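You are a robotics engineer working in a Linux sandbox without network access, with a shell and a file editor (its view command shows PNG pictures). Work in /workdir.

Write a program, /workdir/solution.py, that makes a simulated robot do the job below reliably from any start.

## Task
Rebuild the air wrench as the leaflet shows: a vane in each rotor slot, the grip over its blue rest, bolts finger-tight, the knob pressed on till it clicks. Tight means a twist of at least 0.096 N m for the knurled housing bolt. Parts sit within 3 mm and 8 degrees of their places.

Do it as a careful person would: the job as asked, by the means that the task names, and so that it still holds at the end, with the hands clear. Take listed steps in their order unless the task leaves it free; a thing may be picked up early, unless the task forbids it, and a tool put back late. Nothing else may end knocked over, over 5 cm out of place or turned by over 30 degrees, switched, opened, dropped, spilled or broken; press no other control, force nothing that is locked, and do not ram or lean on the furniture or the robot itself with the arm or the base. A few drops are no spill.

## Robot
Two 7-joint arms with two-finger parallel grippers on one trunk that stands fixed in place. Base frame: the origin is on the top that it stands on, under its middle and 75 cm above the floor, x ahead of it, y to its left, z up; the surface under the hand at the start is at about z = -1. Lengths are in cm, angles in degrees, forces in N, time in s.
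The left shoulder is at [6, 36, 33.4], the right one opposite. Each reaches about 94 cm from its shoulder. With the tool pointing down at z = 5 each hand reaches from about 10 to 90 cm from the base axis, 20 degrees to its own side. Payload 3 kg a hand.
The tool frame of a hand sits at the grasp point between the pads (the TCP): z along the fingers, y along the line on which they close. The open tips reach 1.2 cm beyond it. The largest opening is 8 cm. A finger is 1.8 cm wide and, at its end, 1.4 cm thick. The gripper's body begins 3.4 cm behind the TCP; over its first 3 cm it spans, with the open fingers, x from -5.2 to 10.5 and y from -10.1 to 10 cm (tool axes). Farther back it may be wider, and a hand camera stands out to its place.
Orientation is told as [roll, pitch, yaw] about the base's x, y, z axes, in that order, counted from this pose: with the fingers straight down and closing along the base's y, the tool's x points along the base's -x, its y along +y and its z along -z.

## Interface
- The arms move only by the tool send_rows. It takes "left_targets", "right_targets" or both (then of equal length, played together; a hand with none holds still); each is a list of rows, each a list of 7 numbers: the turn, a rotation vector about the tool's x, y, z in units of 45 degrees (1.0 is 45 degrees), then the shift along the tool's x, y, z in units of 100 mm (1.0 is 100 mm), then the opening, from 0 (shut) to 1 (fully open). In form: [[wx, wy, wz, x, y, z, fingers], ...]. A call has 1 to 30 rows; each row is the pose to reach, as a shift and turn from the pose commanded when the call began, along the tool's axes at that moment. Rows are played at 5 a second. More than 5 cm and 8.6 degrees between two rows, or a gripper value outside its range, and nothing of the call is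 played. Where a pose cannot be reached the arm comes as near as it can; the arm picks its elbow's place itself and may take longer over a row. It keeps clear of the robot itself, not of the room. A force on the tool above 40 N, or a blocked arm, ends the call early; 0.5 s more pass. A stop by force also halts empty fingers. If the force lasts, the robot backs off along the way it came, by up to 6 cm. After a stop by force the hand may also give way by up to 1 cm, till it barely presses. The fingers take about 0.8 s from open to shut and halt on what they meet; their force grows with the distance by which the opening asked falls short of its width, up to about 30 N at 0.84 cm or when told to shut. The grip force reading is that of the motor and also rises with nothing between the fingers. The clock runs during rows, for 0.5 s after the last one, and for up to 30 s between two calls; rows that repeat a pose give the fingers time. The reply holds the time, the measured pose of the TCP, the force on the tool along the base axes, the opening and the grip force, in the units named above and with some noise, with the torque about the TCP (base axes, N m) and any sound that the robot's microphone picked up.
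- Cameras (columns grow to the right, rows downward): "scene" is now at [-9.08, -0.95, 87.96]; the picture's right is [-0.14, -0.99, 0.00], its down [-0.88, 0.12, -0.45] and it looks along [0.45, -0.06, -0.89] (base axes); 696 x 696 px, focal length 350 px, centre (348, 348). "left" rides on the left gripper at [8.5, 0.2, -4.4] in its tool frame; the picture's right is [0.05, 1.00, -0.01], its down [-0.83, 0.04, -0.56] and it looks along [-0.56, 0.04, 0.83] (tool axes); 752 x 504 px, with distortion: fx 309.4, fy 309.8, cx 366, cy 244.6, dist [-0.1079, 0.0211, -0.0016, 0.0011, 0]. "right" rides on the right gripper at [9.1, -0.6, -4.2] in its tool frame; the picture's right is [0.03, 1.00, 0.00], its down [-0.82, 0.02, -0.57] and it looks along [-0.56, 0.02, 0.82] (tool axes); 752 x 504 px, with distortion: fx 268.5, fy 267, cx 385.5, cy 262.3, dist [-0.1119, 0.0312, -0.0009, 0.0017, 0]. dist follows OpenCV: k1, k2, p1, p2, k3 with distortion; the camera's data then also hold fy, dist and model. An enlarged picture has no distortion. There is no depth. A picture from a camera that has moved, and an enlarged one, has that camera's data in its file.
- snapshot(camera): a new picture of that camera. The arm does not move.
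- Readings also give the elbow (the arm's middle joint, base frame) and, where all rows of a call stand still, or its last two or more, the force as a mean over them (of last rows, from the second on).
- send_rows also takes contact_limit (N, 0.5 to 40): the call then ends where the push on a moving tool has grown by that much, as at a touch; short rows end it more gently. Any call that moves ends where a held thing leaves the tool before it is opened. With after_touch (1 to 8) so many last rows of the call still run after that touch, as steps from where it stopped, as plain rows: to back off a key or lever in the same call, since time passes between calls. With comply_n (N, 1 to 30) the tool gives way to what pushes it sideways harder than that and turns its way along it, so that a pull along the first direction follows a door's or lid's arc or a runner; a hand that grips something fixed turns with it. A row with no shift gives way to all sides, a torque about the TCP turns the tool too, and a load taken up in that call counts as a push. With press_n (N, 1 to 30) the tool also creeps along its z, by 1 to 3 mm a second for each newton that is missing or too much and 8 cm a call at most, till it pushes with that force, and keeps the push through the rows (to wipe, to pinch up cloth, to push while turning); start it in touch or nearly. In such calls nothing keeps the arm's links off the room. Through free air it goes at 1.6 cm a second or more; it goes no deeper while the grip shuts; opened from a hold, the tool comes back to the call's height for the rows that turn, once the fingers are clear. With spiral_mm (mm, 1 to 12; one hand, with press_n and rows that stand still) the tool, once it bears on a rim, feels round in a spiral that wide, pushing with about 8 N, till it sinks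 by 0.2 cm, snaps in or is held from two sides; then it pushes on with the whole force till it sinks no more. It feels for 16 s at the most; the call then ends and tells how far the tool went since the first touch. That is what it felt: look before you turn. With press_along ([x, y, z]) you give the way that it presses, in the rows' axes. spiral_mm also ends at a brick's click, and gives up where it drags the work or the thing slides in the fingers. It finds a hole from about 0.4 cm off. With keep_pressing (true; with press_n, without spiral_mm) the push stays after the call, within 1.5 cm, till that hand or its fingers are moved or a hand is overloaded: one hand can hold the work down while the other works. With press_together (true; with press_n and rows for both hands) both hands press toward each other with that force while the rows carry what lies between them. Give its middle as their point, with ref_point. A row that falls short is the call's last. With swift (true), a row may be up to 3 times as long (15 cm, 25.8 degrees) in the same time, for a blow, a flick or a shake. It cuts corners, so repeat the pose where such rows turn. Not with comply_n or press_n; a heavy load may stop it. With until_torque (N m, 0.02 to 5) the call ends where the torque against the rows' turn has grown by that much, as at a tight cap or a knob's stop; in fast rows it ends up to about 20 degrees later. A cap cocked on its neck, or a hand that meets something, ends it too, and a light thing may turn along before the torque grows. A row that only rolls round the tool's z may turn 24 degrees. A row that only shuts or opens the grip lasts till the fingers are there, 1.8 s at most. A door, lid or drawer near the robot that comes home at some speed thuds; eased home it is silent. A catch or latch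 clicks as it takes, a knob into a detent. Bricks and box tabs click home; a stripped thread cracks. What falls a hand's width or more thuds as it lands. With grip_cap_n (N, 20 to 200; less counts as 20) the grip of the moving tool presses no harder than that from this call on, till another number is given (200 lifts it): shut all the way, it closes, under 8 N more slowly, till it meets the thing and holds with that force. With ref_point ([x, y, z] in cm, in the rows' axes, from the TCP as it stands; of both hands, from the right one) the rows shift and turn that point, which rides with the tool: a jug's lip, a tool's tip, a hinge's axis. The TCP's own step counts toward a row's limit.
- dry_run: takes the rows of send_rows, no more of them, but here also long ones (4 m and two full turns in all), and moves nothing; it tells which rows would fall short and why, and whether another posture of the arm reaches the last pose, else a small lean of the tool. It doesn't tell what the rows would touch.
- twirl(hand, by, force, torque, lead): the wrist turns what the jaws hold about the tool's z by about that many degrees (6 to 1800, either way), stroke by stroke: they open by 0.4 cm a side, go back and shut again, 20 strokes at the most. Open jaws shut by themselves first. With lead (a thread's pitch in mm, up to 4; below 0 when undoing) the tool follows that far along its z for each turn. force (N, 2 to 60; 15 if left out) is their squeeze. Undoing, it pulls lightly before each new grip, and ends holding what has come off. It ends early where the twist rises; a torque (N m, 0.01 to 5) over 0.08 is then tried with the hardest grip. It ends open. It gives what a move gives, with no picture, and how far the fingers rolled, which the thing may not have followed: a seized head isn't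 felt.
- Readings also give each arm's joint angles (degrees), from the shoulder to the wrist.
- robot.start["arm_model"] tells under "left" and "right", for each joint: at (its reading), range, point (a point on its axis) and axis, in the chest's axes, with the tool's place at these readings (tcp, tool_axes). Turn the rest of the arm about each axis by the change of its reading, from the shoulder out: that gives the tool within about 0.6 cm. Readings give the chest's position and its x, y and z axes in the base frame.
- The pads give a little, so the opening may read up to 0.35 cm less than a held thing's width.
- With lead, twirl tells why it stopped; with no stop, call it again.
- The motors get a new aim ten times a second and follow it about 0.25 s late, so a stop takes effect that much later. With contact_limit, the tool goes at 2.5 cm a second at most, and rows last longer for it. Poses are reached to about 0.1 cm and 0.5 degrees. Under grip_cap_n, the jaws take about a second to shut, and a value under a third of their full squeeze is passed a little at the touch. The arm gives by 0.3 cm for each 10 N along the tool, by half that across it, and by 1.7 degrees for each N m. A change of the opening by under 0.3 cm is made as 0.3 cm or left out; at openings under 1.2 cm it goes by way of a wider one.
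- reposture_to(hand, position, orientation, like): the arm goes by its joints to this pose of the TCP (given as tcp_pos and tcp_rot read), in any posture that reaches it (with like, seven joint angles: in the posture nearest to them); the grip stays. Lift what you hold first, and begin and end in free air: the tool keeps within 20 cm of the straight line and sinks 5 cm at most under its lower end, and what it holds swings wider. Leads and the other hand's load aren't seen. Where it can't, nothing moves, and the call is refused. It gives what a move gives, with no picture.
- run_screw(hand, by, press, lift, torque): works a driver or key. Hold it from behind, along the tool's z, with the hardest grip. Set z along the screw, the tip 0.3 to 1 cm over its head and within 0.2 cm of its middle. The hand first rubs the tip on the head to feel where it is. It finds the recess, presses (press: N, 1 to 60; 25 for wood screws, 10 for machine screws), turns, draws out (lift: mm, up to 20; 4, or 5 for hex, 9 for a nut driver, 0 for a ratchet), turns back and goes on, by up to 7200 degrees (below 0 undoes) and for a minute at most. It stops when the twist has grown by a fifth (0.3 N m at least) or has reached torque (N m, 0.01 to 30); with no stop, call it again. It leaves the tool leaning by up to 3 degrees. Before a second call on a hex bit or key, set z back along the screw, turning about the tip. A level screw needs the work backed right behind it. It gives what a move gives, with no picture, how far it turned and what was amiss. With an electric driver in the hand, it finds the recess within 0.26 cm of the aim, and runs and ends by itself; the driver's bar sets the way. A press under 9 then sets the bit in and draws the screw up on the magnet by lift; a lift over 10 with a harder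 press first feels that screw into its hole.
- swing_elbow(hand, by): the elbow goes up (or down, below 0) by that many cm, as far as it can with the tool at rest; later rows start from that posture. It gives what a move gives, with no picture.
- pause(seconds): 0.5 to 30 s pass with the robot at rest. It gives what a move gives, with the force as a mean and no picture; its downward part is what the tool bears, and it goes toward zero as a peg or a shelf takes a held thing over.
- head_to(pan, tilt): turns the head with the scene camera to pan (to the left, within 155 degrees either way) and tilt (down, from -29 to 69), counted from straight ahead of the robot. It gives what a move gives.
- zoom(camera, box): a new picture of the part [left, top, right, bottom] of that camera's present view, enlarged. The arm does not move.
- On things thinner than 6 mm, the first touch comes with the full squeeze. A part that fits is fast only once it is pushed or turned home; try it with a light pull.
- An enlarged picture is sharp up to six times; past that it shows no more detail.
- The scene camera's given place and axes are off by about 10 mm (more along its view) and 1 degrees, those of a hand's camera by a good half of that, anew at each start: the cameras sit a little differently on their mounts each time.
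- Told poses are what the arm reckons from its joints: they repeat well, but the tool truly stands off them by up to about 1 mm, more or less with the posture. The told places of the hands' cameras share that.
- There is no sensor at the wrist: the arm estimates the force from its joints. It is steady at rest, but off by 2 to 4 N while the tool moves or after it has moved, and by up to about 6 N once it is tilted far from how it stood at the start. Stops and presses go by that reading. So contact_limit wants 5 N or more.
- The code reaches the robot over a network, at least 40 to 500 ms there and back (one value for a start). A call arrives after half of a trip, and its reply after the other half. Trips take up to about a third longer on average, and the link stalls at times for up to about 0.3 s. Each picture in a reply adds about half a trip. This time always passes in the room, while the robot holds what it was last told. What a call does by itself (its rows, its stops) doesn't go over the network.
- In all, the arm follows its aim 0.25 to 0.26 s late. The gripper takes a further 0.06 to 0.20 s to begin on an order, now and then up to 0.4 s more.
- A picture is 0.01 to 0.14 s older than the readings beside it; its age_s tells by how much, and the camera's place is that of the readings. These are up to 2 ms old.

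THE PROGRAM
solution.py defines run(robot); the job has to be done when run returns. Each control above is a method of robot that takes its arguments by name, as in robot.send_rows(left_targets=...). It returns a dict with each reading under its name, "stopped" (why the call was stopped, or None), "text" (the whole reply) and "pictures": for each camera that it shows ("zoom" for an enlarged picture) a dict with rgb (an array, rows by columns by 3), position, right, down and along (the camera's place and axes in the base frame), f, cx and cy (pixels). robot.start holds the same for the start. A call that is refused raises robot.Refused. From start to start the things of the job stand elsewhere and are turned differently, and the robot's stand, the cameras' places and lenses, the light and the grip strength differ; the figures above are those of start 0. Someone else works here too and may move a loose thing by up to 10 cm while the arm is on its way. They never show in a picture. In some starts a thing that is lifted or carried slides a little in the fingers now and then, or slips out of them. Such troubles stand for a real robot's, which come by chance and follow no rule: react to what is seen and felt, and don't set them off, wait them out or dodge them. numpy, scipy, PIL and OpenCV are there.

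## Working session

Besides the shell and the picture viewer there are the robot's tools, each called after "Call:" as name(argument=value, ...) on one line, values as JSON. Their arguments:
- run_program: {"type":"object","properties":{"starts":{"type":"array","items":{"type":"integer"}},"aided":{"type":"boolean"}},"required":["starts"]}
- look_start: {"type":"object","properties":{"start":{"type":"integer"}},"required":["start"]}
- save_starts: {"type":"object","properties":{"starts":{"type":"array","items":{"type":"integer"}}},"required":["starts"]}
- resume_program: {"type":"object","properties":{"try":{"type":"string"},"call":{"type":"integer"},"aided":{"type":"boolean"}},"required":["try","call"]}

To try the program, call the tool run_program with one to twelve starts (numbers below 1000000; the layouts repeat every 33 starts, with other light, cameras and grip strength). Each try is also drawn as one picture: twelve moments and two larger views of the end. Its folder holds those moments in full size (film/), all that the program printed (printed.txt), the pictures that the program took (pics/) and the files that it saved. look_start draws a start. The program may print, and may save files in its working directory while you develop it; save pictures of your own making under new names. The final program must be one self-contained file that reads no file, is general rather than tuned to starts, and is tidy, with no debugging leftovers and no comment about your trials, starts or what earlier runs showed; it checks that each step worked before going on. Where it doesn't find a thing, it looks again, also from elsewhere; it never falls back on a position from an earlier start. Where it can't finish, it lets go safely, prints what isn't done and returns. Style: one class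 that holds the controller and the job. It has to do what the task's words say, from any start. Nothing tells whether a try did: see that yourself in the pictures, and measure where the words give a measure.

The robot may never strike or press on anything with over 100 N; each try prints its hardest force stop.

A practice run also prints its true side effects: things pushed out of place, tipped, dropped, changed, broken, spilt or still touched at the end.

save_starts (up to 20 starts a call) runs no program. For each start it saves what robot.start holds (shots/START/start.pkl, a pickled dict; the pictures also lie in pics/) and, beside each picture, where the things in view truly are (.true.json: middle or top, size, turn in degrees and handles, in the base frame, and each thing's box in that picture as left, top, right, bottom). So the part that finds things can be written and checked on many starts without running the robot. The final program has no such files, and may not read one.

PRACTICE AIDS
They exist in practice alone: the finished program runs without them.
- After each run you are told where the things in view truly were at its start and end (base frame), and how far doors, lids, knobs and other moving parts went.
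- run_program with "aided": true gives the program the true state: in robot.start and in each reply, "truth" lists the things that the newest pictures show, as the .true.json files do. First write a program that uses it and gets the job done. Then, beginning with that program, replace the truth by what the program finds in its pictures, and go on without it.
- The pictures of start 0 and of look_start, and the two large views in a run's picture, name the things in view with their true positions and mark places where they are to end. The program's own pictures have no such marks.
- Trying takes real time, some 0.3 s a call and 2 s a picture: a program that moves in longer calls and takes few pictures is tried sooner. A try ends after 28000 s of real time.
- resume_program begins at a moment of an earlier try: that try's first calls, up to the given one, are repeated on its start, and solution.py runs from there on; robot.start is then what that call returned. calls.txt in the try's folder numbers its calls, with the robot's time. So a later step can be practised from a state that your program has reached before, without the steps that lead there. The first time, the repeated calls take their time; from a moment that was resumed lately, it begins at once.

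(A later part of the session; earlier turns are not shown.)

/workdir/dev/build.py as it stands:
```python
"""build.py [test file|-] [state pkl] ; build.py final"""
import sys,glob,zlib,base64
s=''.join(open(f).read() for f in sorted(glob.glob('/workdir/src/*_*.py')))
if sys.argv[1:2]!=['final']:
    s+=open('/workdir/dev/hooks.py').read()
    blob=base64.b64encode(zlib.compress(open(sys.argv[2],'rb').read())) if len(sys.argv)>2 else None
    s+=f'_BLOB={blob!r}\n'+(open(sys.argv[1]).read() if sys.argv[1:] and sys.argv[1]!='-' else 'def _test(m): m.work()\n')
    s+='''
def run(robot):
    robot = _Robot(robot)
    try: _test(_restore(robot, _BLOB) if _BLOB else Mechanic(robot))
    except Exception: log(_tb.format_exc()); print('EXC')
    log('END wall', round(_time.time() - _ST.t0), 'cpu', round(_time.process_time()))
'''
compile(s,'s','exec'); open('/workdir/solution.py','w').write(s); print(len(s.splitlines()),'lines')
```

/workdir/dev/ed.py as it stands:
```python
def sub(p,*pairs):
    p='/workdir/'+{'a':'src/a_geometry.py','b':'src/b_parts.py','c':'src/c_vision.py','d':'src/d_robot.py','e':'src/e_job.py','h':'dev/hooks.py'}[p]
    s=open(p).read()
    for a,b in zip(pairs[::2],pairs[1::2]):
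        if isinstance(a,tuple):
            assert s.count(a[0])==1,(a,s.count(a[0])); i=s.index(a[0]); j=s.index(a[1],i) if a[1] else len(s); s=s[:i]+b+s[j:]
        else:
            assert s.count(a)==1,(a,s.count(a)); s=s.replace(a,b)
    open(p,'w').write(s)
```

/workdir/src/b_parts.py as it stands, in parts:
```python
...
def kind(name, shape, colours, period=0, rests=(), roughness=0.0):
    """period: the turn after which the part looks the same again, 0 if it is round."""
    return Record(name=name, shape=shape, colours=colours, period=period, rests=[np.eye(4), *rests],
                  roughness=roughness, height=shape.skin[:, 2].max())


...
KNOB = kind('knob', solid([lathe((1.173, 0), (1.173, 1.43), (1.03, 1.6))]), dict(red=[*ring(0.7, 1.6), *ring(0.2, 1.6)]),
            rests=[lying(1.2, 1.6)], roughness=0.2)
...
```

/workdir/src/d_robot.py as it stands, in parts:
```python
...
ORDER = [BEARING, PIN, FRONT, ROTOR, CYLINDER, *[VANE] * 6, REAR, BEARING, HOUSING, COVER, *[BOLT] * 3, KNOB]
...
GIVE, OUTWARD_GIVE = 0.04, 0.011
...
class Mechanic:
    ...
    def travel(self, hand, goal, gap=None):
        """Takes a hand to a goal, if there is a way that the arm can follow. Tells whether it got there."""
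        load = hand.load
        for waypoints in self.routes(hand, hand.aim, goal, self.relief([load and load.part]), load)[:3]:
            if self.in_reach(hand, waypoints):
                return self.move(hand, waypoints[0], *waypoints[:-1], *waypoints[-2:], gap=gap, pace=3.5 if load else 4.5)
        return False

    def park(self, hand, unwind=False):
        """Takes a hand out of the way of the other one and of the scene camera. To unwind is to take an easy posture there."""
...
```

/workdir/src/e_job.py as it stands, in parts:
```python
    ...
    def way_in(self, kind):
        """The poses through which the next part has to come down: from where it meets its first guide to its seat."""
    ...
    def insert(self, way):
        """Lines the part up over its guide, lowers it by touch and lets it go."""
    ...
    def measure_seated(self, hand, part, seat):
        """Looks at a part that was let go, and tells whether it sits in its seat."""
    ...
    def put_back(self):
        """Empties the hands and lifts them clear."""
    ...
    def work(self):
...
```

```bash
cd /workdir; dev/lg 030_start3 520
```

```text
[1370 2068s] ===== bolt 17 wall 1
[1383 2078s] plan bolt (21.58,-25.27,-0.86|y0.3 l1.8) right cost 4.3 w1.38 pick (22.1,-25.3,8.6|y30.8 l30.9) put (31.0,7.9,14.5|y107.1 l30.0) lift 0.00
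[1387 2089s] close True (21.63,-25.28,-0.56|y0.3 l1.5) chg (0.04,-0.00,0.30|-0.0,-0.4,-0.1) sup 0.38
[1389 2091s] still True (-0.04,-0.01,-0.00|0.0,-0.0,-0.0) sup 0.35
[1397 2104s] show ok (0.08,-0.10,-0.09|-0.8,-0.1,0.0) sup 0.57
[1403 2113s] load ok (-0.01,0.04,-0.01|0.1,0.0,-0.0) sup 0.56
[1408 2121s]   push 4N left 0.05: 7.43/-1 6.85/-0 xy [-1.78 -3.14] F [ 1.  1. -3.]
[1410 2121s] load ok (-0.01,-0.01,-0.01|-0.0,-0.0,-0.0) sup 0.49
[1431 2150s]   push 6N left -0.05: 6.57/1 5.86/5 5.86/9 0.95/-1 xy [-1.83 -3.09] F [-3.  0. 10.]
[1435 2154s]   push 6N left 0.05: 0.72/1 -0.25/-1 xy [-1.84 -3.12] F [-2.  2.  2.]
[1435 2154s] let go at (-1.84,-3.12,-0.25|y170.3 l0.2) F [0.2, 2.5, -0.7]
[1440 2158s] SEATED bolt (-0.00,0.00,-0.02|0.0,0.1,0.0) in nose (-1.78,-3.08,-0.32|y0.0 l0.1) sup 0.44
[1440 2158s] ===== tighten wall 116
[1446 2168s]    twirl right {'hand': 'right', 'by': 1100, 'force': 15, 'lead': 0.8} [33.96, 2.15, 15.25] F [-0.6, -0.2, -1.0] gap 2.14 it turns too hard, or the strokes slip, at about 0.17 N m {'fingers rolled': 158.0, 'strokes': 4} clock: 2193.0 | left_tcp_pos: [45.11, 34.05, 23.7] | left_tcp_rot: [0.2, -24.0, -110.0] | left_ft_force: [0.6, -0.7, -1.2] | left_mean force: [0.71, -0.61, -1.19] | left_wrist_torque: [0.02, 0.13, -0.16] | left_finger_gap: 7.96 | left_gripper_force: 0.1 | left_joint angles: [130.4, 17.5
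[1455 2205s]    send_rows right {'until_torque': 0.16} [33.94, 2.13, 13.98] F [1.1, 0.9, 1.4] gap 1.29 stopped in row 2 (right hand): the torque grew by the amount asked; the commanded pose is now the measured one  
[1459 2210s]    send_rows right {'until_torque': 0.16} [33.93, 2.14, 13.97] F [0.8, -1.1, -0.8] gap 1.29 stopped in row 3 (right hand): the torque grew by the amount asked; the commanded pose is now the measured one  
[1463 2215s] SEATED bolt (0.00,-0.00,0.01|-0.1,0.0,0.0) in nose (3.57,0.02,-0.79|y92.9 l0.1) sup 0.47
[1463 2215s] ===== tighten wall 189
[1470 2226s]    twirl right {'hand': 'right', 'by': 1100, 'force': 15, 'lead': 0.8} [37.29, 7.29, 14.96] F [-1.1, -0.2, -1.0] gap 2.19 None {'fingers rolled': 970.0, 'strokes': 6} clock: 2286.7 | left_tcp_pos: [45.11, 34.05, 23.7] | left_tcp_rot: [0.2, -24.0, -110.0] | left_ft_force: [0.6, -0.9, -1.2] | left_mean force: [0.55, -0.8, -1.19] | left_wrist_torque: [0.04, 0.13, -0.17] | left_finger_gap: 7.96 | left_gripper_force: 0.0 | left_joint angles: [130.2, 17.6, -136.5, 146.4, 37.0, 64.6, -
[1475 2294s]    twirl right {'hand': 'right', 'by': 1100, 'force': 15, 'lead': 0.8} [37.27, 7.31, 14.89] F [-0.8, 1.2, 0.4] gap 2.16 None {'fingers rolled': 970.0, 'strokes': 6} clock: 2353.3 | left_tcp_pos: [45.11, 34.05, 23.7] | left_tcp_rot: [0.2, -24.0, -110.0] | left_ft_force: [0.0, -0.4, -1.4] | left_mean force: [0.07, -0.34, -1.47] | left_wrist_torque: [-0.1, 0.07, -0.13] | left_finger_gap: 7.96 | left_gripper_force: 0.0 | left_joint angles: [130.0, 17.6, -136.3, 146.4, 37.1, 64.7, 
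[1481 2362s]    twirl right {'hand': 'right', 'by': 1100, 'force': 15, 'lead': 0.8} [37.28, 7.3, 15.11] F [-0.9, 4.2, 0.1] gap 2.14 it turns too hard, or the strokes slip, at about 0.16 N m {'fingers rolled': 271.0, 'strokes': 4} clock: 2396.4 | left_tcp_pos: [45.11, 34.05, 23.7] | left_tcp_rot: [0.2, -24.0, -110.0] | left_ft_force: [-0.2, 0.3, -1.3] | left_mean force: [-0.27, 0.33, -1.28] | left_wrist_torque: [-0.2, 0.13, -0.12] | left_finger_gap: 7.96 | left_gripper_force: 0.0 | left_joint angles: [129.9, 17.7, -
[1491 2412s]    send_rows right {'until_torque': 0.16} [37.29, 7.3, 13.99] F [0.1, 0.2, 1.0] gap 1.31 None  
[1495 2425s]    send_rows right {'until_torque': 0.16} [37.31, 7.32, 14.03] F [-0.9, -1.1, 1.2] gap 1.29 stopped in row 6 (right hand): the torque grew by the amount asked; the commanded pose is now the measured one  
[1499 2431s]    send_rows right {'until_torque': 0.16} [37.32, 7.29, 14.02] F [2.0, -1.6, -0.2] gap 1.31 None  
[1503 2444s]    send_rows right {'until_torque': 0.16} [37.29, 7.32, 14.02] F [0.1, -0.1, -0.4] gap 1.29 stopped in row 3 (right hand): the torque grew by the amount asked; the commanded pose is now the measured one  
[1507 2449s]    send_rows right {'until_torque': 0.16} [37.29, 7.31, 14.01] F [-1.9, 2.3, -1.3] gap 1.29 stopped in row 4 (right hand): the torque grew by the amount asked; the commanded pose is now the measured one  
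[1511 2454s] SEATED bolt (0.00,0.00,0.01|0.1,-0.1,-0.0) in nose (-1.80,3.08,-0.79|y92.9 l0.1) sup 0.52
[1511 2454s] ===== tighten wall 495
[1517 2466s]    twirl right {'hand': 'right', 'by': 1100, 'force': 15, 'lead': 0.8} [31.11, 7.59, 14.96] F [-0.2, 1.2, 1.3] gap 2.19 None {'fingers rolled': 1080.0, 'strokes': 7} clock: 2527.1 | left_tcp_pos: [45.11, 34.05, 23.7] | left_tcp_rot: [0.2, -24.0, -110.0] | left_ft_force: [-0.5, 0.4, -1.6] | left_mean force: [-0.4, 0.27, -1.54] | left_wrist_torque: [-0.18, 0.09, -0.05] | left_finger_gap: 7.96 | left_gripper_force: 0.1 | left_joint angles: [129.7, 17.7, -136.0, 146.4, 37.2, 64.8, 
[1523 2538s]    twirl right {'hand': 'right', 'by': 1100, 'force': 15, 'lead': 0.8} [31.14, 7.58, 14.89] F [-2.4, 0.6, 0.2] gap 2.16 None {'fingers rolled': 1080.0, 'strokes': 7} clock: 2599.3 | left_tcp_pos: [45.11, 34.05, 23.7] | left_tcp_rot: [0.2, -24.0, -110.0] | left_ft_force: [-0.9, -0.3, -1.0] | left_mean force: [-0.92, -0.35, -1.08] | left_wrist_torque: [-0.07, 0.01, 0.02] | left_finger_gap: 7.96 | left_gripper_force: 0.1 | left_joint angles: [129.5, 17.8, -135.8, 146.4, 37.3, 64.8
[1532 2615s]    twirl right {'hand': 'right', 'by': 1100, 'force': 15, 'lead': 0.8} [31.17, 7.67, 15.03] F [-1.1, 2.5, 2.6] gap 2.14 None {'fingers rolled': 891.0, 'strokes': 8} clock: 2682.8 | left_tcp_pos: [45.11, 34.05, 23.7] | left_tcp_rot: [0.2, -24.0, -110.0] | left_ft_force: [-0.1, -0.5, -1.2] | left_mean force: [-0.08, -0.34, -1.05] | left_wrist_torque: [0.0, 0.1, -0.13] | left_finger_gap: 7.96 | left_gripper_force: 0.2 | left_joint angles: [129.4, 17.8, -135.7, 146.4, 37.3, 64.8, 
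[1540 2697s]    twirl right {'hand': 'right', 'by': 1100, 'force': 15, 'lead': 0.8} [31.16, 7.55, 15.12] F [-1.7, 2.3, 0.3] gap 2.12 it turns too hard, or the strokes slip, at about 0.21 N m {'fingers rolled': 202.0, 'strokes': 4} clock: 2721.5 | left_tcp_pos: [45.11, 34.05, 23.7] | left_tcp_rot: [0.2, -24.0, -110.0] | left_ft_force: [0.7, 0.4, -1.6] | left_mean force: [0.67, 0.42, -1.53] | left_wrist_torque: [-0.09, 0.22, -0.11] | left_finger_gap: 7.96 | left_gripper_force: 0.2 | left_joint angles: [129.3, 17.9, -
[1548 2732s]    send_rows right {'until_torque': 0.16} [31.16, 7.59, 14.01] F [-0.5, 1.5, -0.9] gap 1.27 stopped in row 2 (right hand): the torque grew by the amount asked; the commanded pose is now the measured one  
[1552 2737s]    send_rows right {'until_torque': 0.16} [31.13, 7.59, 14.0] F [0.2, 0.7, 0.2] gap 1.29 stopped in row 3 (right hand): the torque grew by the amount asked; the commanded pose is now the measured one  
[1556 2742s] SEATED bolt (0.00,-0.00,0.01|-0.0,-0.1,0.0) in nose (-1.76,-3.08,-0.79|y92.9 l0.1) sup 0.39
[1556 2742s] ===== knob 18 wall 848
[1560 2750s] plan knob (42.02,53.77,-0.71|y-0.0 l0.1) left cost 1.5 w2.35 pick (42.0,53.8,0.9|y-20.0 l0.1) put (34.1,5.7,15.2|y-102.8 l0.0) lift 0.41
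[1567 2762s] close True (42.05,53.88,-0.73|y-0.0 l0.2) chg (0.03,0.11,-0.02|-0.0,0.3,-0.0) sup 0.33
[1569 2764s] still True (-0.06,0.01,-0.00|0.0,0.0,-0.0) sup 0.37
[1577 2777s] show ok (-0.03,-0.03,0.01|0.3,0.8,0.0) sup 0.43
[1581 2782s] load ok (0.00,0.00,-0.02|0.0,0.0,0.0) sup 0.43
[1587 2790s]   push 4N left -0.03: 9.49/2 8.77/1 xy [-0.05  0.  ] F [-0. -2.  0.]
[1589 2790s] load ok (-0.00,0.01,-0.00|-0.0,-0.0,-0.0) sup 0.44
[1590 2794s]   push 10N left 0.01: 8.62/0 xy [-0.04  0.  ] F [ 0.  3. -1.]
[1590 2794s] let go at (-0.04,0.00,8.62|y9.9 l0.3) F [0.1, 3.0, -0.7]
[1602 2809s]    send_rows left {} [34.11, 5.75, 16.32] F [-1.1, 6.1, 17.6] gap 0.0 None {'heard': 'snap'} 
[1605 2813s]    send_rows left {} [34.09, 5.74, 16.33] F [0.0, 0.8, 1.9] gap 0.0 stopped in row 2 (left hand): the force on the tool passed its limit at 46 N (the readings are from after the  {'stops so far': '1, the hardest at 46 N'} 
[1605 2814s]   push 28N left 0.37: 10.51/0 9.90/4 9.88/10 9.76/13 9.76/19 9.76/25 9.77/0 xy [-0.05 -0.01] F [-4.  8. 33.]
[1606 2814s]    send_rows left {} [34.16, 5.77, 21.81] F [0.1, 0.1, -1.8] gap 0.0 None {'stops so far': '1, the hardest at 46 N'} 
[1607 2815s]    send_rows left {} [34.16, 5.76, 21.8] F [0.1, -0.1, -2.1] gap 4.97 None {'stops so far': '1, the hardest at 46 N'} 
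[1609 2817s] SEATED knob (0.02,-0.00,0.00|0.0,0.0,0.0) in nose (-0.01,0.01,8.20|y-0.0 l0.0) sup 0.45
[1611 2817s]    send_rows right {} [50.53, -39.5, 23.51] F [-0.8, 2.4, 0.0] gap 8.0 None {'stops so far': '1, the hardest at 46 N'} 
[1612 2822s]    send_rows right {} [50.06, -52.01, 40.05] F [-1.4, 0.9, 1.1] gap 8.0 None {'stops so far': '1, the hardest at 46 N'} 
[1614 2826s]    send_rows left {} [40.77, 30.75, 21.75] F [0.4, -1.6, -0.6] gap 7.96 None {'stops so far': '1, the hardest at 46 N'} 
[1615 2830s]    send_rows left {} [49.99, 52.03, 39.86] F [0.5, -1.4, -2.5] gap 7.96 None {'stops so far': '1, the hardest at 46 N'} 
[1615 2834s] END wall 953 cpu 25
```

View /workdir/runs/030_start3/film.png

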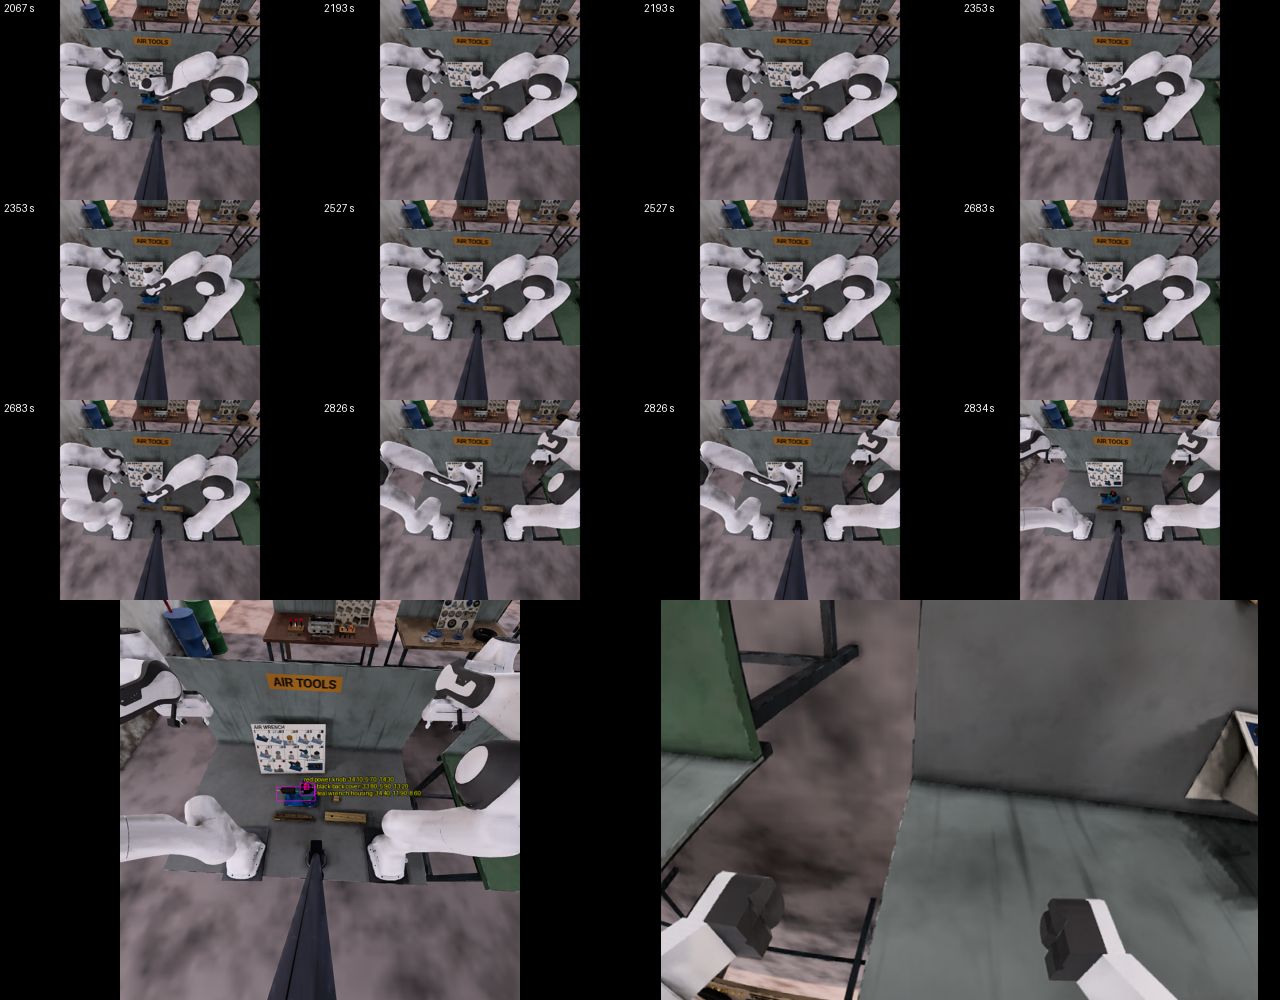

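```bash
cd /workdir; grep -h "heard" runs/*/log.txt | cut -c1-200 | sort | uniq | head -20
```

```text
[1602 2809s]    send_rows left {} [34.11, 5.75, 16.32] F [-1.1, 6.1, 17.6] gap 0.0 None {'heard': 'snap'} 
```

```bash
cd /workdir/dev; python3 - <<'E'
from ed import sub
sub('d',"""        self.holders, self.tried_ways, self.tried_posts = [], [], []
""","""        self.holders, self.tried_ways, self.tried_posts = [], [], []
        self.clicked = False
""",
"""        hand.post = None

    def move(""","""        hand.post = None
        self.clicked |= any(sound in str(self.reading.get('heard')) for sound in ('snap', 'click'))

    def move(""",
"""        depth, sunk, gone = start[2, 3] - goal[2, 3], 0.0, 0.0
        while gone < depth - 0.06:
            if sunk - gone < force * GIVE:
                load = max(sunk - gone - 0.04, 0) / GIVE
""","""        depth, sunk, gone = start[2, 3] - goal[2, 3], 0.0, 0.0
        idle = self.reading[hand.name + '_ft_force'][2]
        while gone < depth - 0.06:
            load = max((sunk - gone) / GIVE - 1, self.reading[hand.name + '_ft_force'][2] - idle - 5, 0)
            if load < force - 1:
""",
"""            if self.reading['stopped']:
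                return depth - gone
""","""            if self.reading['stopped']:
                return depth - gone
            if self.reading.get('heard'):
                break
""")
sub('e',"""        hand, part = way.hand, way.hand.load.part
        self.insert(way)
        for force in (28, 37, 37) if""","""        hand, part, self.clicked = way.hand, way.hand.load.part, False
        self.insert(way)
        for force in (25, 32, 36) if""",
"""            if self.measure_seated(hand, part, self.way_in(kind)[-1]):
""","""            if self.measure_seated(hand, part, self.way_in(kind)[-1]) and (self.clicked or kind is not KNOB):
""",
"""        for hand in self.hands:
            self.park(hand)
""","""        for hand in self.hands:
            self.park(hand)

    def give_up(self, trouble):
        steps = [f'fit the {kind.name}' for kind in ORDER[len(self.placed):]] + ['tighten a bolt'] * (3 - len(self.tight))
        print(f'Stopped: {trouble}. Not done: {", ".join(steps) or "park the arms"}.')
        self.put_back()
        for hand in self.hands:
            self.park(hand)


def run(robot):
    mechanic = Mechanic(robot)
    try:
        mechanic.work()
    except RuntimeError as trouble:
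        mechanic.give_up(trouble)
""")
sub('h',"and 'times' not in a}","and 'times' not in a and 'stops so' not in a}", ", out['text'][:300].replace('\\n', ' | ') if name == 'twirl' else '')",")",
"m.lost, m.tight,","m.clicked = False; m.lost, m.tight,")
E
python3 build.py -
```

```text
1783 lines
```

Call:
run_program(starts=[0,1,2,4,5,6,7,8])

```text
start 0: the program ran to its end; ended at 2795 s after 1382 calls; force stops 1, the hardest at 88 N; side effects: none; picture: runs/031_start0/film.png
truly, at the start (base frame, cm): motor bearing middle [46.7, -7.4, -0.6], turned 27.0 degrees; brass front plate middle [11.9, 19.6, -0.6], turned 41.0 degrees; slotted rotor middle [16.6, -8.5, 3.1], turned -165.0 degrees; dark motor cylinder middle [33.9, 19.8, 1.2], turned 50.0 degrees; silver rear plate middle [44.1, -22.0, -0.2], turned -133.0 degrees; motor bearing middle [12.1, 3.9, -0.6], turned -154.0 degrees; teal wrench housing middle [46.3, -42.9, 1.8], turned 119.0 degrees; black back cover middle [29.1, 29.2, 0.3], turned -3.0 degrees; knurled housing bolt middle [25.1, -32.1, 3.9], turned -91.0 degrees; knurled housing bolt middle [25.1, -36.1, 3.9], turned -91.0 degrees; knurled housing bolt middle [25.0, -40.1, 3.9], turned -91.0 degrees; red power knob middle [46.8, 14.2, -0.2], turned 126.0 degrees; leaflet middle [64.3, -6.3, 11.9], turned -84.0 degrees
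truly, at the end (base frame, cm): teal wrench housing middle [36.5, -2.5, 8.4], turned -91.0 degrees; black back cover middle [36.4, -9.1, 13.0], turned -91.0 degrees; knurled housing bolt middle [36.3, -12.2, 9.2], turned -85.0 degrees; knurled housing bolt middle [39.5, -7.0, 9.2], turned -107.0 degrees; knurled housing bolt middle [33.3, -6.9, 9.2], turned -7.0 degrees; red power knob middle [36.4, -8.7, 14.2], turned 45.0 degrees

start 1: the program ran to its end; ended at 1560 s after 996 calls; force stops 0; side effects: none; picture: runs/031_start1/film.png
truly, at the start (base frame, cm): motor bearing middle [30.3, -10.4, -0.3], turned -54.0 degrees; brass front plate middle [41.6, 20.3, -0.3], turned 170.0 degrees; slotted rotor middle [7.1, -15.0, 3.3], turned -62.0 degrees; dark motor cylinder middle [30.5, 41.0, 1.5], turned 57.0 degrees; silver rear plate middle [45.8, 26.2, 0.1], turned -166.0 degrees; motor bearing middle [14.5, -2.1, -0.3], turned 107.0 degrees; teal wrench housing middle [35.7, -25.5, 2.6], turned -93.0 degrees; black back cover middle [19.4, -42.7, 0.6], turned 41.0 degrees; knurled housing bolt middle [24.2, -26.4, 4.2], turned -97.0 degrees; knurled housing bolt middle [23.7, -30.3, 4.2], turned -97.0 degrees; knurled housing bolt middle [23.3, -34.3, 4.2], turned -97.0 degrees; red power knob middle [44.2, -6.4, 0.1], turned -109.0 degrees; leaflet middle [62.2, -0.4, 13.6], turned -100.0 degrees
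truly, at the end (base frame, cm): motor bearing middle [37.8, -4.3, 4.7], turned -30.0 degrees; brass front plate middle [37.8, -4.3, 5.5], turned -97.0 degrees; slotted rotor middle [37.8, -4.3, 7.7], turned -35.0 degrees; dark motor cylinder middle [37.8, -4.2, 8.1], turned -96.0 degrees; rotor vane middle [37.2, 1.4, 0.2], turned -152.0 degrees; silver rear plate middle [45.8, 26.2, 0.1], turned -166.0 degrees; motor bearing middle [14.5, -2.1, -0.3], turned 107.0 degrees; teal wrench housing middle [35.7, -25.5, 2.6], turned -93.0 degrees; black back cover middle [19.4, -42.7, 0.6], turned 41.0 degrees; knurled housing bolt middle [24.2, -26.4, 4.2], turned -97.0 degrees; knurled housing bolt middle [23.7, -30.3, 4.2], turned -97.0 degrees; knurled housing bolt middle [23.3, -34.3, 4.2], turned -97.0 degrees; red power knob middle [44.2, -6.4, 0.1], turned -109.0 degrees
EXC

start 2: the program ran to its end; ended at 497 s after 335 calls; force stops 1, the hardest at 62 N; side effects: none; picture: runs/031_start2/film.png
truly, at the start (base frame, cm): motor bearing middle [40.2, 21.3, -0.3], turned 28.0 degrees; brass front plate middle [45.7, -4.0, -0.3], turned 62.0 degrees; dark motor cylinder middle [47.7, 14.7, 1.5], turned 158.0 degrees; silver rear plate middle [32.1, 29.1, 0.1], turned -164.0 degrees; motor bearing middle [31.9, 6.3, -0.3], turned -123.0 degrees; teal wrench housing middle [36.0, -35.9, 2.6], turned -101.0 degrees; black back cover middle [46.8, -36.3, 0.6], turned 158.0 degrees; knurled housing bolt middle [28.2, -38.7, 4.2], turned -86.0 degrees; knurled housing bolt middle [28.5, -42.7, 4.2], turned -86.0 degrees; knurled housing bolt middle [28.8, -46.7, 4.2], turned -86.0 degrees; red power knob middle [13.5, 12.9, 0.1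], turned 110.0 degrees; leaflet middle [64.0, -5.4, 13.5], turned -86.0 degrees
truly, at the end (base frame, cm): motor bearing middle [40.2, 21.3, -0.3], turned 28.0 degrees; dowel pin middle [37.5, -16.9, 7.6], turned -145.0 degrees; brass front plate middle [37.2, -14.4, 5.5], turned -85.0 degrees; slotted rotor middle [19.7, -43.2, 3.4], turned 113.0 degrees; dark motor cylinder middle [47.7, 14.7, 1.5], turned 158.0 degrees; silver rear plate middle [32.1, 29.1, 0.1], turned -164.0 degrees; teal wrench housing middle [36.0, -36.0, 2.6], turned -101.0 degrees; black back cover middle [46.8, -36.3, 0.6], turned 158.0 degrees; knurled housing bolt middle [28.2, -38.7, 4.2], turned -86.0 degrees; knurled housing bolt middle [28.5, -42.7, 4.2], turned -86.0 degrees; knurled housing bolt middle [28.8, -46.7, 4.2], turned -86.0 degrees; red power knob middle [13.5, 12.9, 0.1], turned 110.0 degrees
EXC

start 4: the program ran to its end; ended at 2383 s after 1396 calls; force stops 1, the hardest at 42 N; side effects: none; picture: runs/031_start4/film.png
truly, at the start (base frame, cm): motor bearing middle [19.6, 14.8, 0.0], turned 13.0 degrees; brass front plate middle [33.3, 29.9, 0.0], turned 168.0 degrees; slotted rotor middle [47.7, -23.1, 3.6], turned 26.0 degrees; dark motor cylinder middle [19.0, 27.3, 1.8], turned 43.0 degrees; silver rear plate middle [44.6, -3.5, 0.4], turned 34.0 degrees; motor bearing middle [45.7, 9.3, 0.0], turned 80.0 degrees; teal wrench housing middle [37.7, -35.3, 2.9], turned -55.0 degrees; black back cover middle [47.2, -12.6, 0.9], turned 175.0 degrees; knurled housing bolt middle [25.0, -34.5, 4.5], turned -87.0 degrees; knurled housing bolt middle [25.3, -38.5, 4.5], turned -87.0 degrees; knurled housing bolt middle [25.5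, -42.5, 4.5], turned -87.0 degrees; red power knob middle [39.8, 13.1, 0.4], turned 165.0 degrees; leaflet middle [60.8, 6.5, 12.5], turned -85.0 degrees
truly, at the end (base frame, cm): silver rear plate middle [34.4, -10.3, 11.4], turned -86.0 degrees; motor bearing middle [34.5, -10.3, 5.0], turned -27.0 degrees; teal wrench housing middle [34.1, -4.2, 9.0], turned -87.0 degrees; black back cover middle [34.4, -10.8, 13.6], turned -87.0 degrees; knurled housing bolt middle [34.7, -13.9, 9.8], turned -79.0 degrees; knurled housing bolt middle [37.4, -8.4, 9.8], turned -100.0 degrees; knurled housing bolt middle [31.3, -8.7, 9.8], turned 39.0 degrees; red power knob middle [34.4, -10.3, 14.7], turned 117.0 degrees

start 5: the program ran to its end; ended at 1018 s after 641 calls; force stops 0; side effects: wrench vane is still touched; picture: runs/031_start5/film.png
truly, at the start (base frame, cm): motor bearing middle [13.5, 6.0, -0.5], turned -5.0 degrees; brass front plate middle [30.4, -10.1, -0.5], turned 8.0 degrees; slotted rotor middle [43.2, 16.7, 3.2], turned 178.0 degrees; dark motor cylinder middle [32.3, 32.5, 1.3], turned -61.0 degrees; silver rear plate middle [45.7, -8.9, -0.1], turned 35.0 degrees; motor bearing middle [4.2, 17.9, -0.5], turned -68.0 degrees; teal wrench housing middle [31.6, -31.9, 1.9], turned -70.0 degrees; black back cover middle [28.9, 48.0, 0.4], turned -30.0 degrees; knurled housing bolt middle [22.1, -23.4, 4.0], turned -88.0 degrees; knurled housing bolt middle [22.2, -27.4, 4.0], turned -88.0 degrees; knurled housing bolt middle [22.4, -31.4, 4.0], turned -88.0 degrees; red power knob middle [42.2, 6.3, -0.1], turned 107.0 degrees; leaflet middle [60.8, 14.0, 12.5], turned -87.0 degrees
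truly, at the end (base frame, cm): dowel pin middle [32.1, -1.9, 7.4], turned -44.0 degrees; brass front plate middle [32.1, 0.5, 5.3], turned -88.0 degrees; slotted rotor middle [32.1, 0.5, 7.6], turned 95.0 degrees; dark motor cylinder middle [32.1, 0.5, 7.9], turned -89.0 degrees; rotor vane middle [19.5, 15.8, 1.9], turned 2.0 degrees; rotor vane middle [19.6, 12.3, 1.9], turned 2.0 degrees; rotor vane middle [31.1, 1.8, 13.2], turned -55.0 degrees; rotor vane middle [32.7, 2.0, 7.9], turned -115.0 degrees; rotor vane middle [33.7, 0.7, 7.9], turned -176.0 degrees; rotor vane middle [32.9, -0.7, 7.9], turned 123.0 degrees; silver rear plate middle [45.7, -8.9, -0.1], turned 35.0 degrees; motor bearing middle [4.2, 17.9, -0.5], turned -68.0 degrees; teal wrench housing middle [31.6, -31.9, 1.9], turned -70.0 degrees; black back cover middle [28.9, 48.0, 0.4], turned -30.0 degrees; knurled housing bolt middle [22.1, -23.4, 4.0], turned -88.0 degrees; knurled housing bolt middle [22.2, -27.4, 4.0], turned -88.0 degrees
EXC

start 6: the program ran to its end; ended at 2619 s after 1406 calls; force stops 2, the hardest at 51 N; side effects: none; picture: runs/031_start6/film.png
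truly, at the start (base frame, cm): motor bearing middle [39.6, 10.4, -0.1], turned 158.0 degrees; brass front plate middle [31.3, 7.8, -0.1], turned 162.0 degrees; slotted rotor middle [52.4, -27.7, 3.6], turned -136.0 degrees; dark motor cylinder middle [47.8, -11.4, 1.7], turned 141.0 degrees; silver rear plate middle [30.6, 24.1, 0.3], turned -65.0 degrees; motor bearing middle [20.6, 27.8, -0.1], turned -11.0 degrees; teal wrench housing middle [37.3, -29.4, 2.8], turned -76.0 degrees; black back cover middle [52.3, -41.0, 0.8], turned 97.0 degrees; knurled housing bolt middle [27.5, -33.8, 4.4], turned -83.0 degrees; knurled housing bolt middle [27.9, -37.8, 4.4], turned -83.0 degrees; knurled housing bolt middle [28.4, -41.8, 4.4], turned -83.0 degrees; red power knob middle [41.9, 1.9, 0.3], turned 146.0 degrees; leaflet middle [62.7, -0.2, 12.1], turned -77.0 degrees
truly, at the end (base frame, cm): motor bearing middle [35.5, -9.2, 4.9], turned 135.0 degrees; slotted rotor middle [35.6, -9.1, 8.0], turned -87.0 degrees; dark motor cylinder middle [35.6, -9.1, 8.3], turned -83.0 degrees; teal wrench housing middle [34.8, -3.0, 8.9], turned -83.0 degrees; black back cover middle [35.2, -9.0, 13.5], turned 157.0 degrees; knurled housing bolt middle [35.9, -12.7, 9.7], turned -74.0 degrees; knurled housing bolt middle [38.4, -7.0, 9.7], turned -100.0 degrees; knurled housing bolt middle [32.3, -7.8, 9.7], turned -72.0 degrees; red power knob middle [35.6, -9.2, 14.6], turned -166.0 degrees

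start 7: the program ran to its end; ended at 1201 s after 906 calls; force stops 0; side effects: wrench vane is still touched; picture: runs/031_start7/film.png
truly, at the start (base frame, cm): motor bearing middle [45.0, 12.1, -0.2], turned -85.0 degrees; brass front plate middle [36.5, 18.1, -0.2], turned 70.0 degrees; slotted rotor middle [29.8, -13.5, 1.4], turned 6.0 degrees; dark motor cylinder middle [32.4, 8.1, 1.6], turned -28.0 degrees; rotor vane middle [26.4, -11.7, 2.2], turned 6.0 degrees; silver rear plate middle [26.3, 16.4, 0.2], turned 22.0 degrees; motor bearing middle [13.7, 24.8, -0.2], turned 126.0 degrees; teal wrench housing middle [39.9, -41.3, 2.2], turned -100.0 degrees; black back cover middle [55.8, -30.4, 0.7], turned 68.0 degrees; knurled housing bolt middle [29.6, -33.4, 4.3], turned -84.0 degrees; knurled housing bolt middle [30.1, -37.2, 4.3], turned -84.0 degrees; knurled housing bolt middle [30.6, -41.0, 4.3], turned -84.0 degrees; red power knob middle [28.5, -3.1, 0.2], turned -135.0 degrees; leaflet middle [66.7, -0.2, 13.0], turned -86.0 degrees
truly, at the end (base frame, cm): motor bearing middle [38.2, -8.7, 4.8], turned -109.0 degrees; dowel pin middle [38.4, -11.1, 7.7], turned -32.0 degrees; brass front plate middle [38.2, -8.7, 5.6], turned -84.0 degrees; slotted rotor middle [38.2, -8.7, 7.8], turned -84.0 degrees; dark motor cylinder middle [38.2, -8.7, 8.2], turned -84.0 degrees; rotor vane middle [24.6, 5.6, 2.2], turned 6.0 degrees; rotor vane middle [24.9, 2.2, 2.2], turned 6.0 degrees; rotor vane middle [38.9, -7.3, 13.5], turned 66.0 degrees; rotor vane middle [38.8, -7.3, 8.1], turned 66.0 degrees; rotor vane middle [39.8, -8.5, 8.1], turned -173.0 degrees; rotor vane middle [39.1, -10.0, 8.1], turned 130.0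 degrees; silver rear plate middle [26.3, 16.4, 0.2], turned 22.0 degrees; motor bearing middle [13.7, 24.8, -0.2], turned 126.0 degrees; teal wrench housing middle [39.9, -41.3, 2.2], turned -100.0 degrees; black back cover middle [55.8, -30.4, 0.7], turned 68.0 degrees; knurled housing bolt middle [29.6, -33.4, 4.3], turned -84.0 degrees
EXC

start 8: the program ran to its end; ended at 2419 s after 1345 calls; force stops 1, the hardest at 40 N; side effects: none; picture: runs/031_start8/film.png
truly, at the start (base frame, cm): motor bearing middle [29.3, 23.6, -0.1], turned -22.0 degrees; brass front plate middle [17.8, 25.9, -0.1], turned -122.0 degrees; slotted rotor middle [29.0, -7.4, 1.5], turned 74.0 degrees; dark motor cylinder middle [40.7, 12.0, 1.7], turned 81.0 degrees; silver rear plate middle [11.2, 9.2, 0.3], turned 98.0 degrees; motor bearing middle [42.5, 19.4, -0.1], turned -105.0 degrees; teal wrench housing middle [30.4, -24.1, 2.7], turned -87.0 degrees; black back cover middle [37.9, -5.7, 0.8], turned -140.0 degrees; knurled housing bolt middle [20.0, -22.0, 4.4], turned -86.0 degrees; knurled housing bolt middle [20.3, -26.0, 4.4], turned -86.0 degrees; knurled housing bolt middle [20.6, -30.0, 4.4], turned -86.0 degrees; red power knob middle [27.3, 34.0, 0.3], turned -106.0 degrees; leaflet middle [57.0, 11.7, 13.4], turned -86.0 degrees
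truly, at the end (base frame, cm): dark motor cylinder middle [29.6, 2.2, 8.2], turned -86.0 degrees; motor bearing middle [29.7, 2.2, 11.6], turned 160.0 degrees; teal wrench housing middle [29.1, 8.3, 8.8], turned -86.0 degrees; black back cover middle [29.2, 2.4, 13.4], turned 153.0 degrees; knurled housing bolt middle [29.8, -1.3, 9.6], turned -68.0 degrees; knurled housing bolt middle [32.5, 4.1, 9.6], turned -54.0 degrees; knurled housing bolt middle [26.4, 3.7, 9.6], turned 110.0 degrees; red power knob middle [29.6, 2.2, 14.5], turned 177.0 degrees
```

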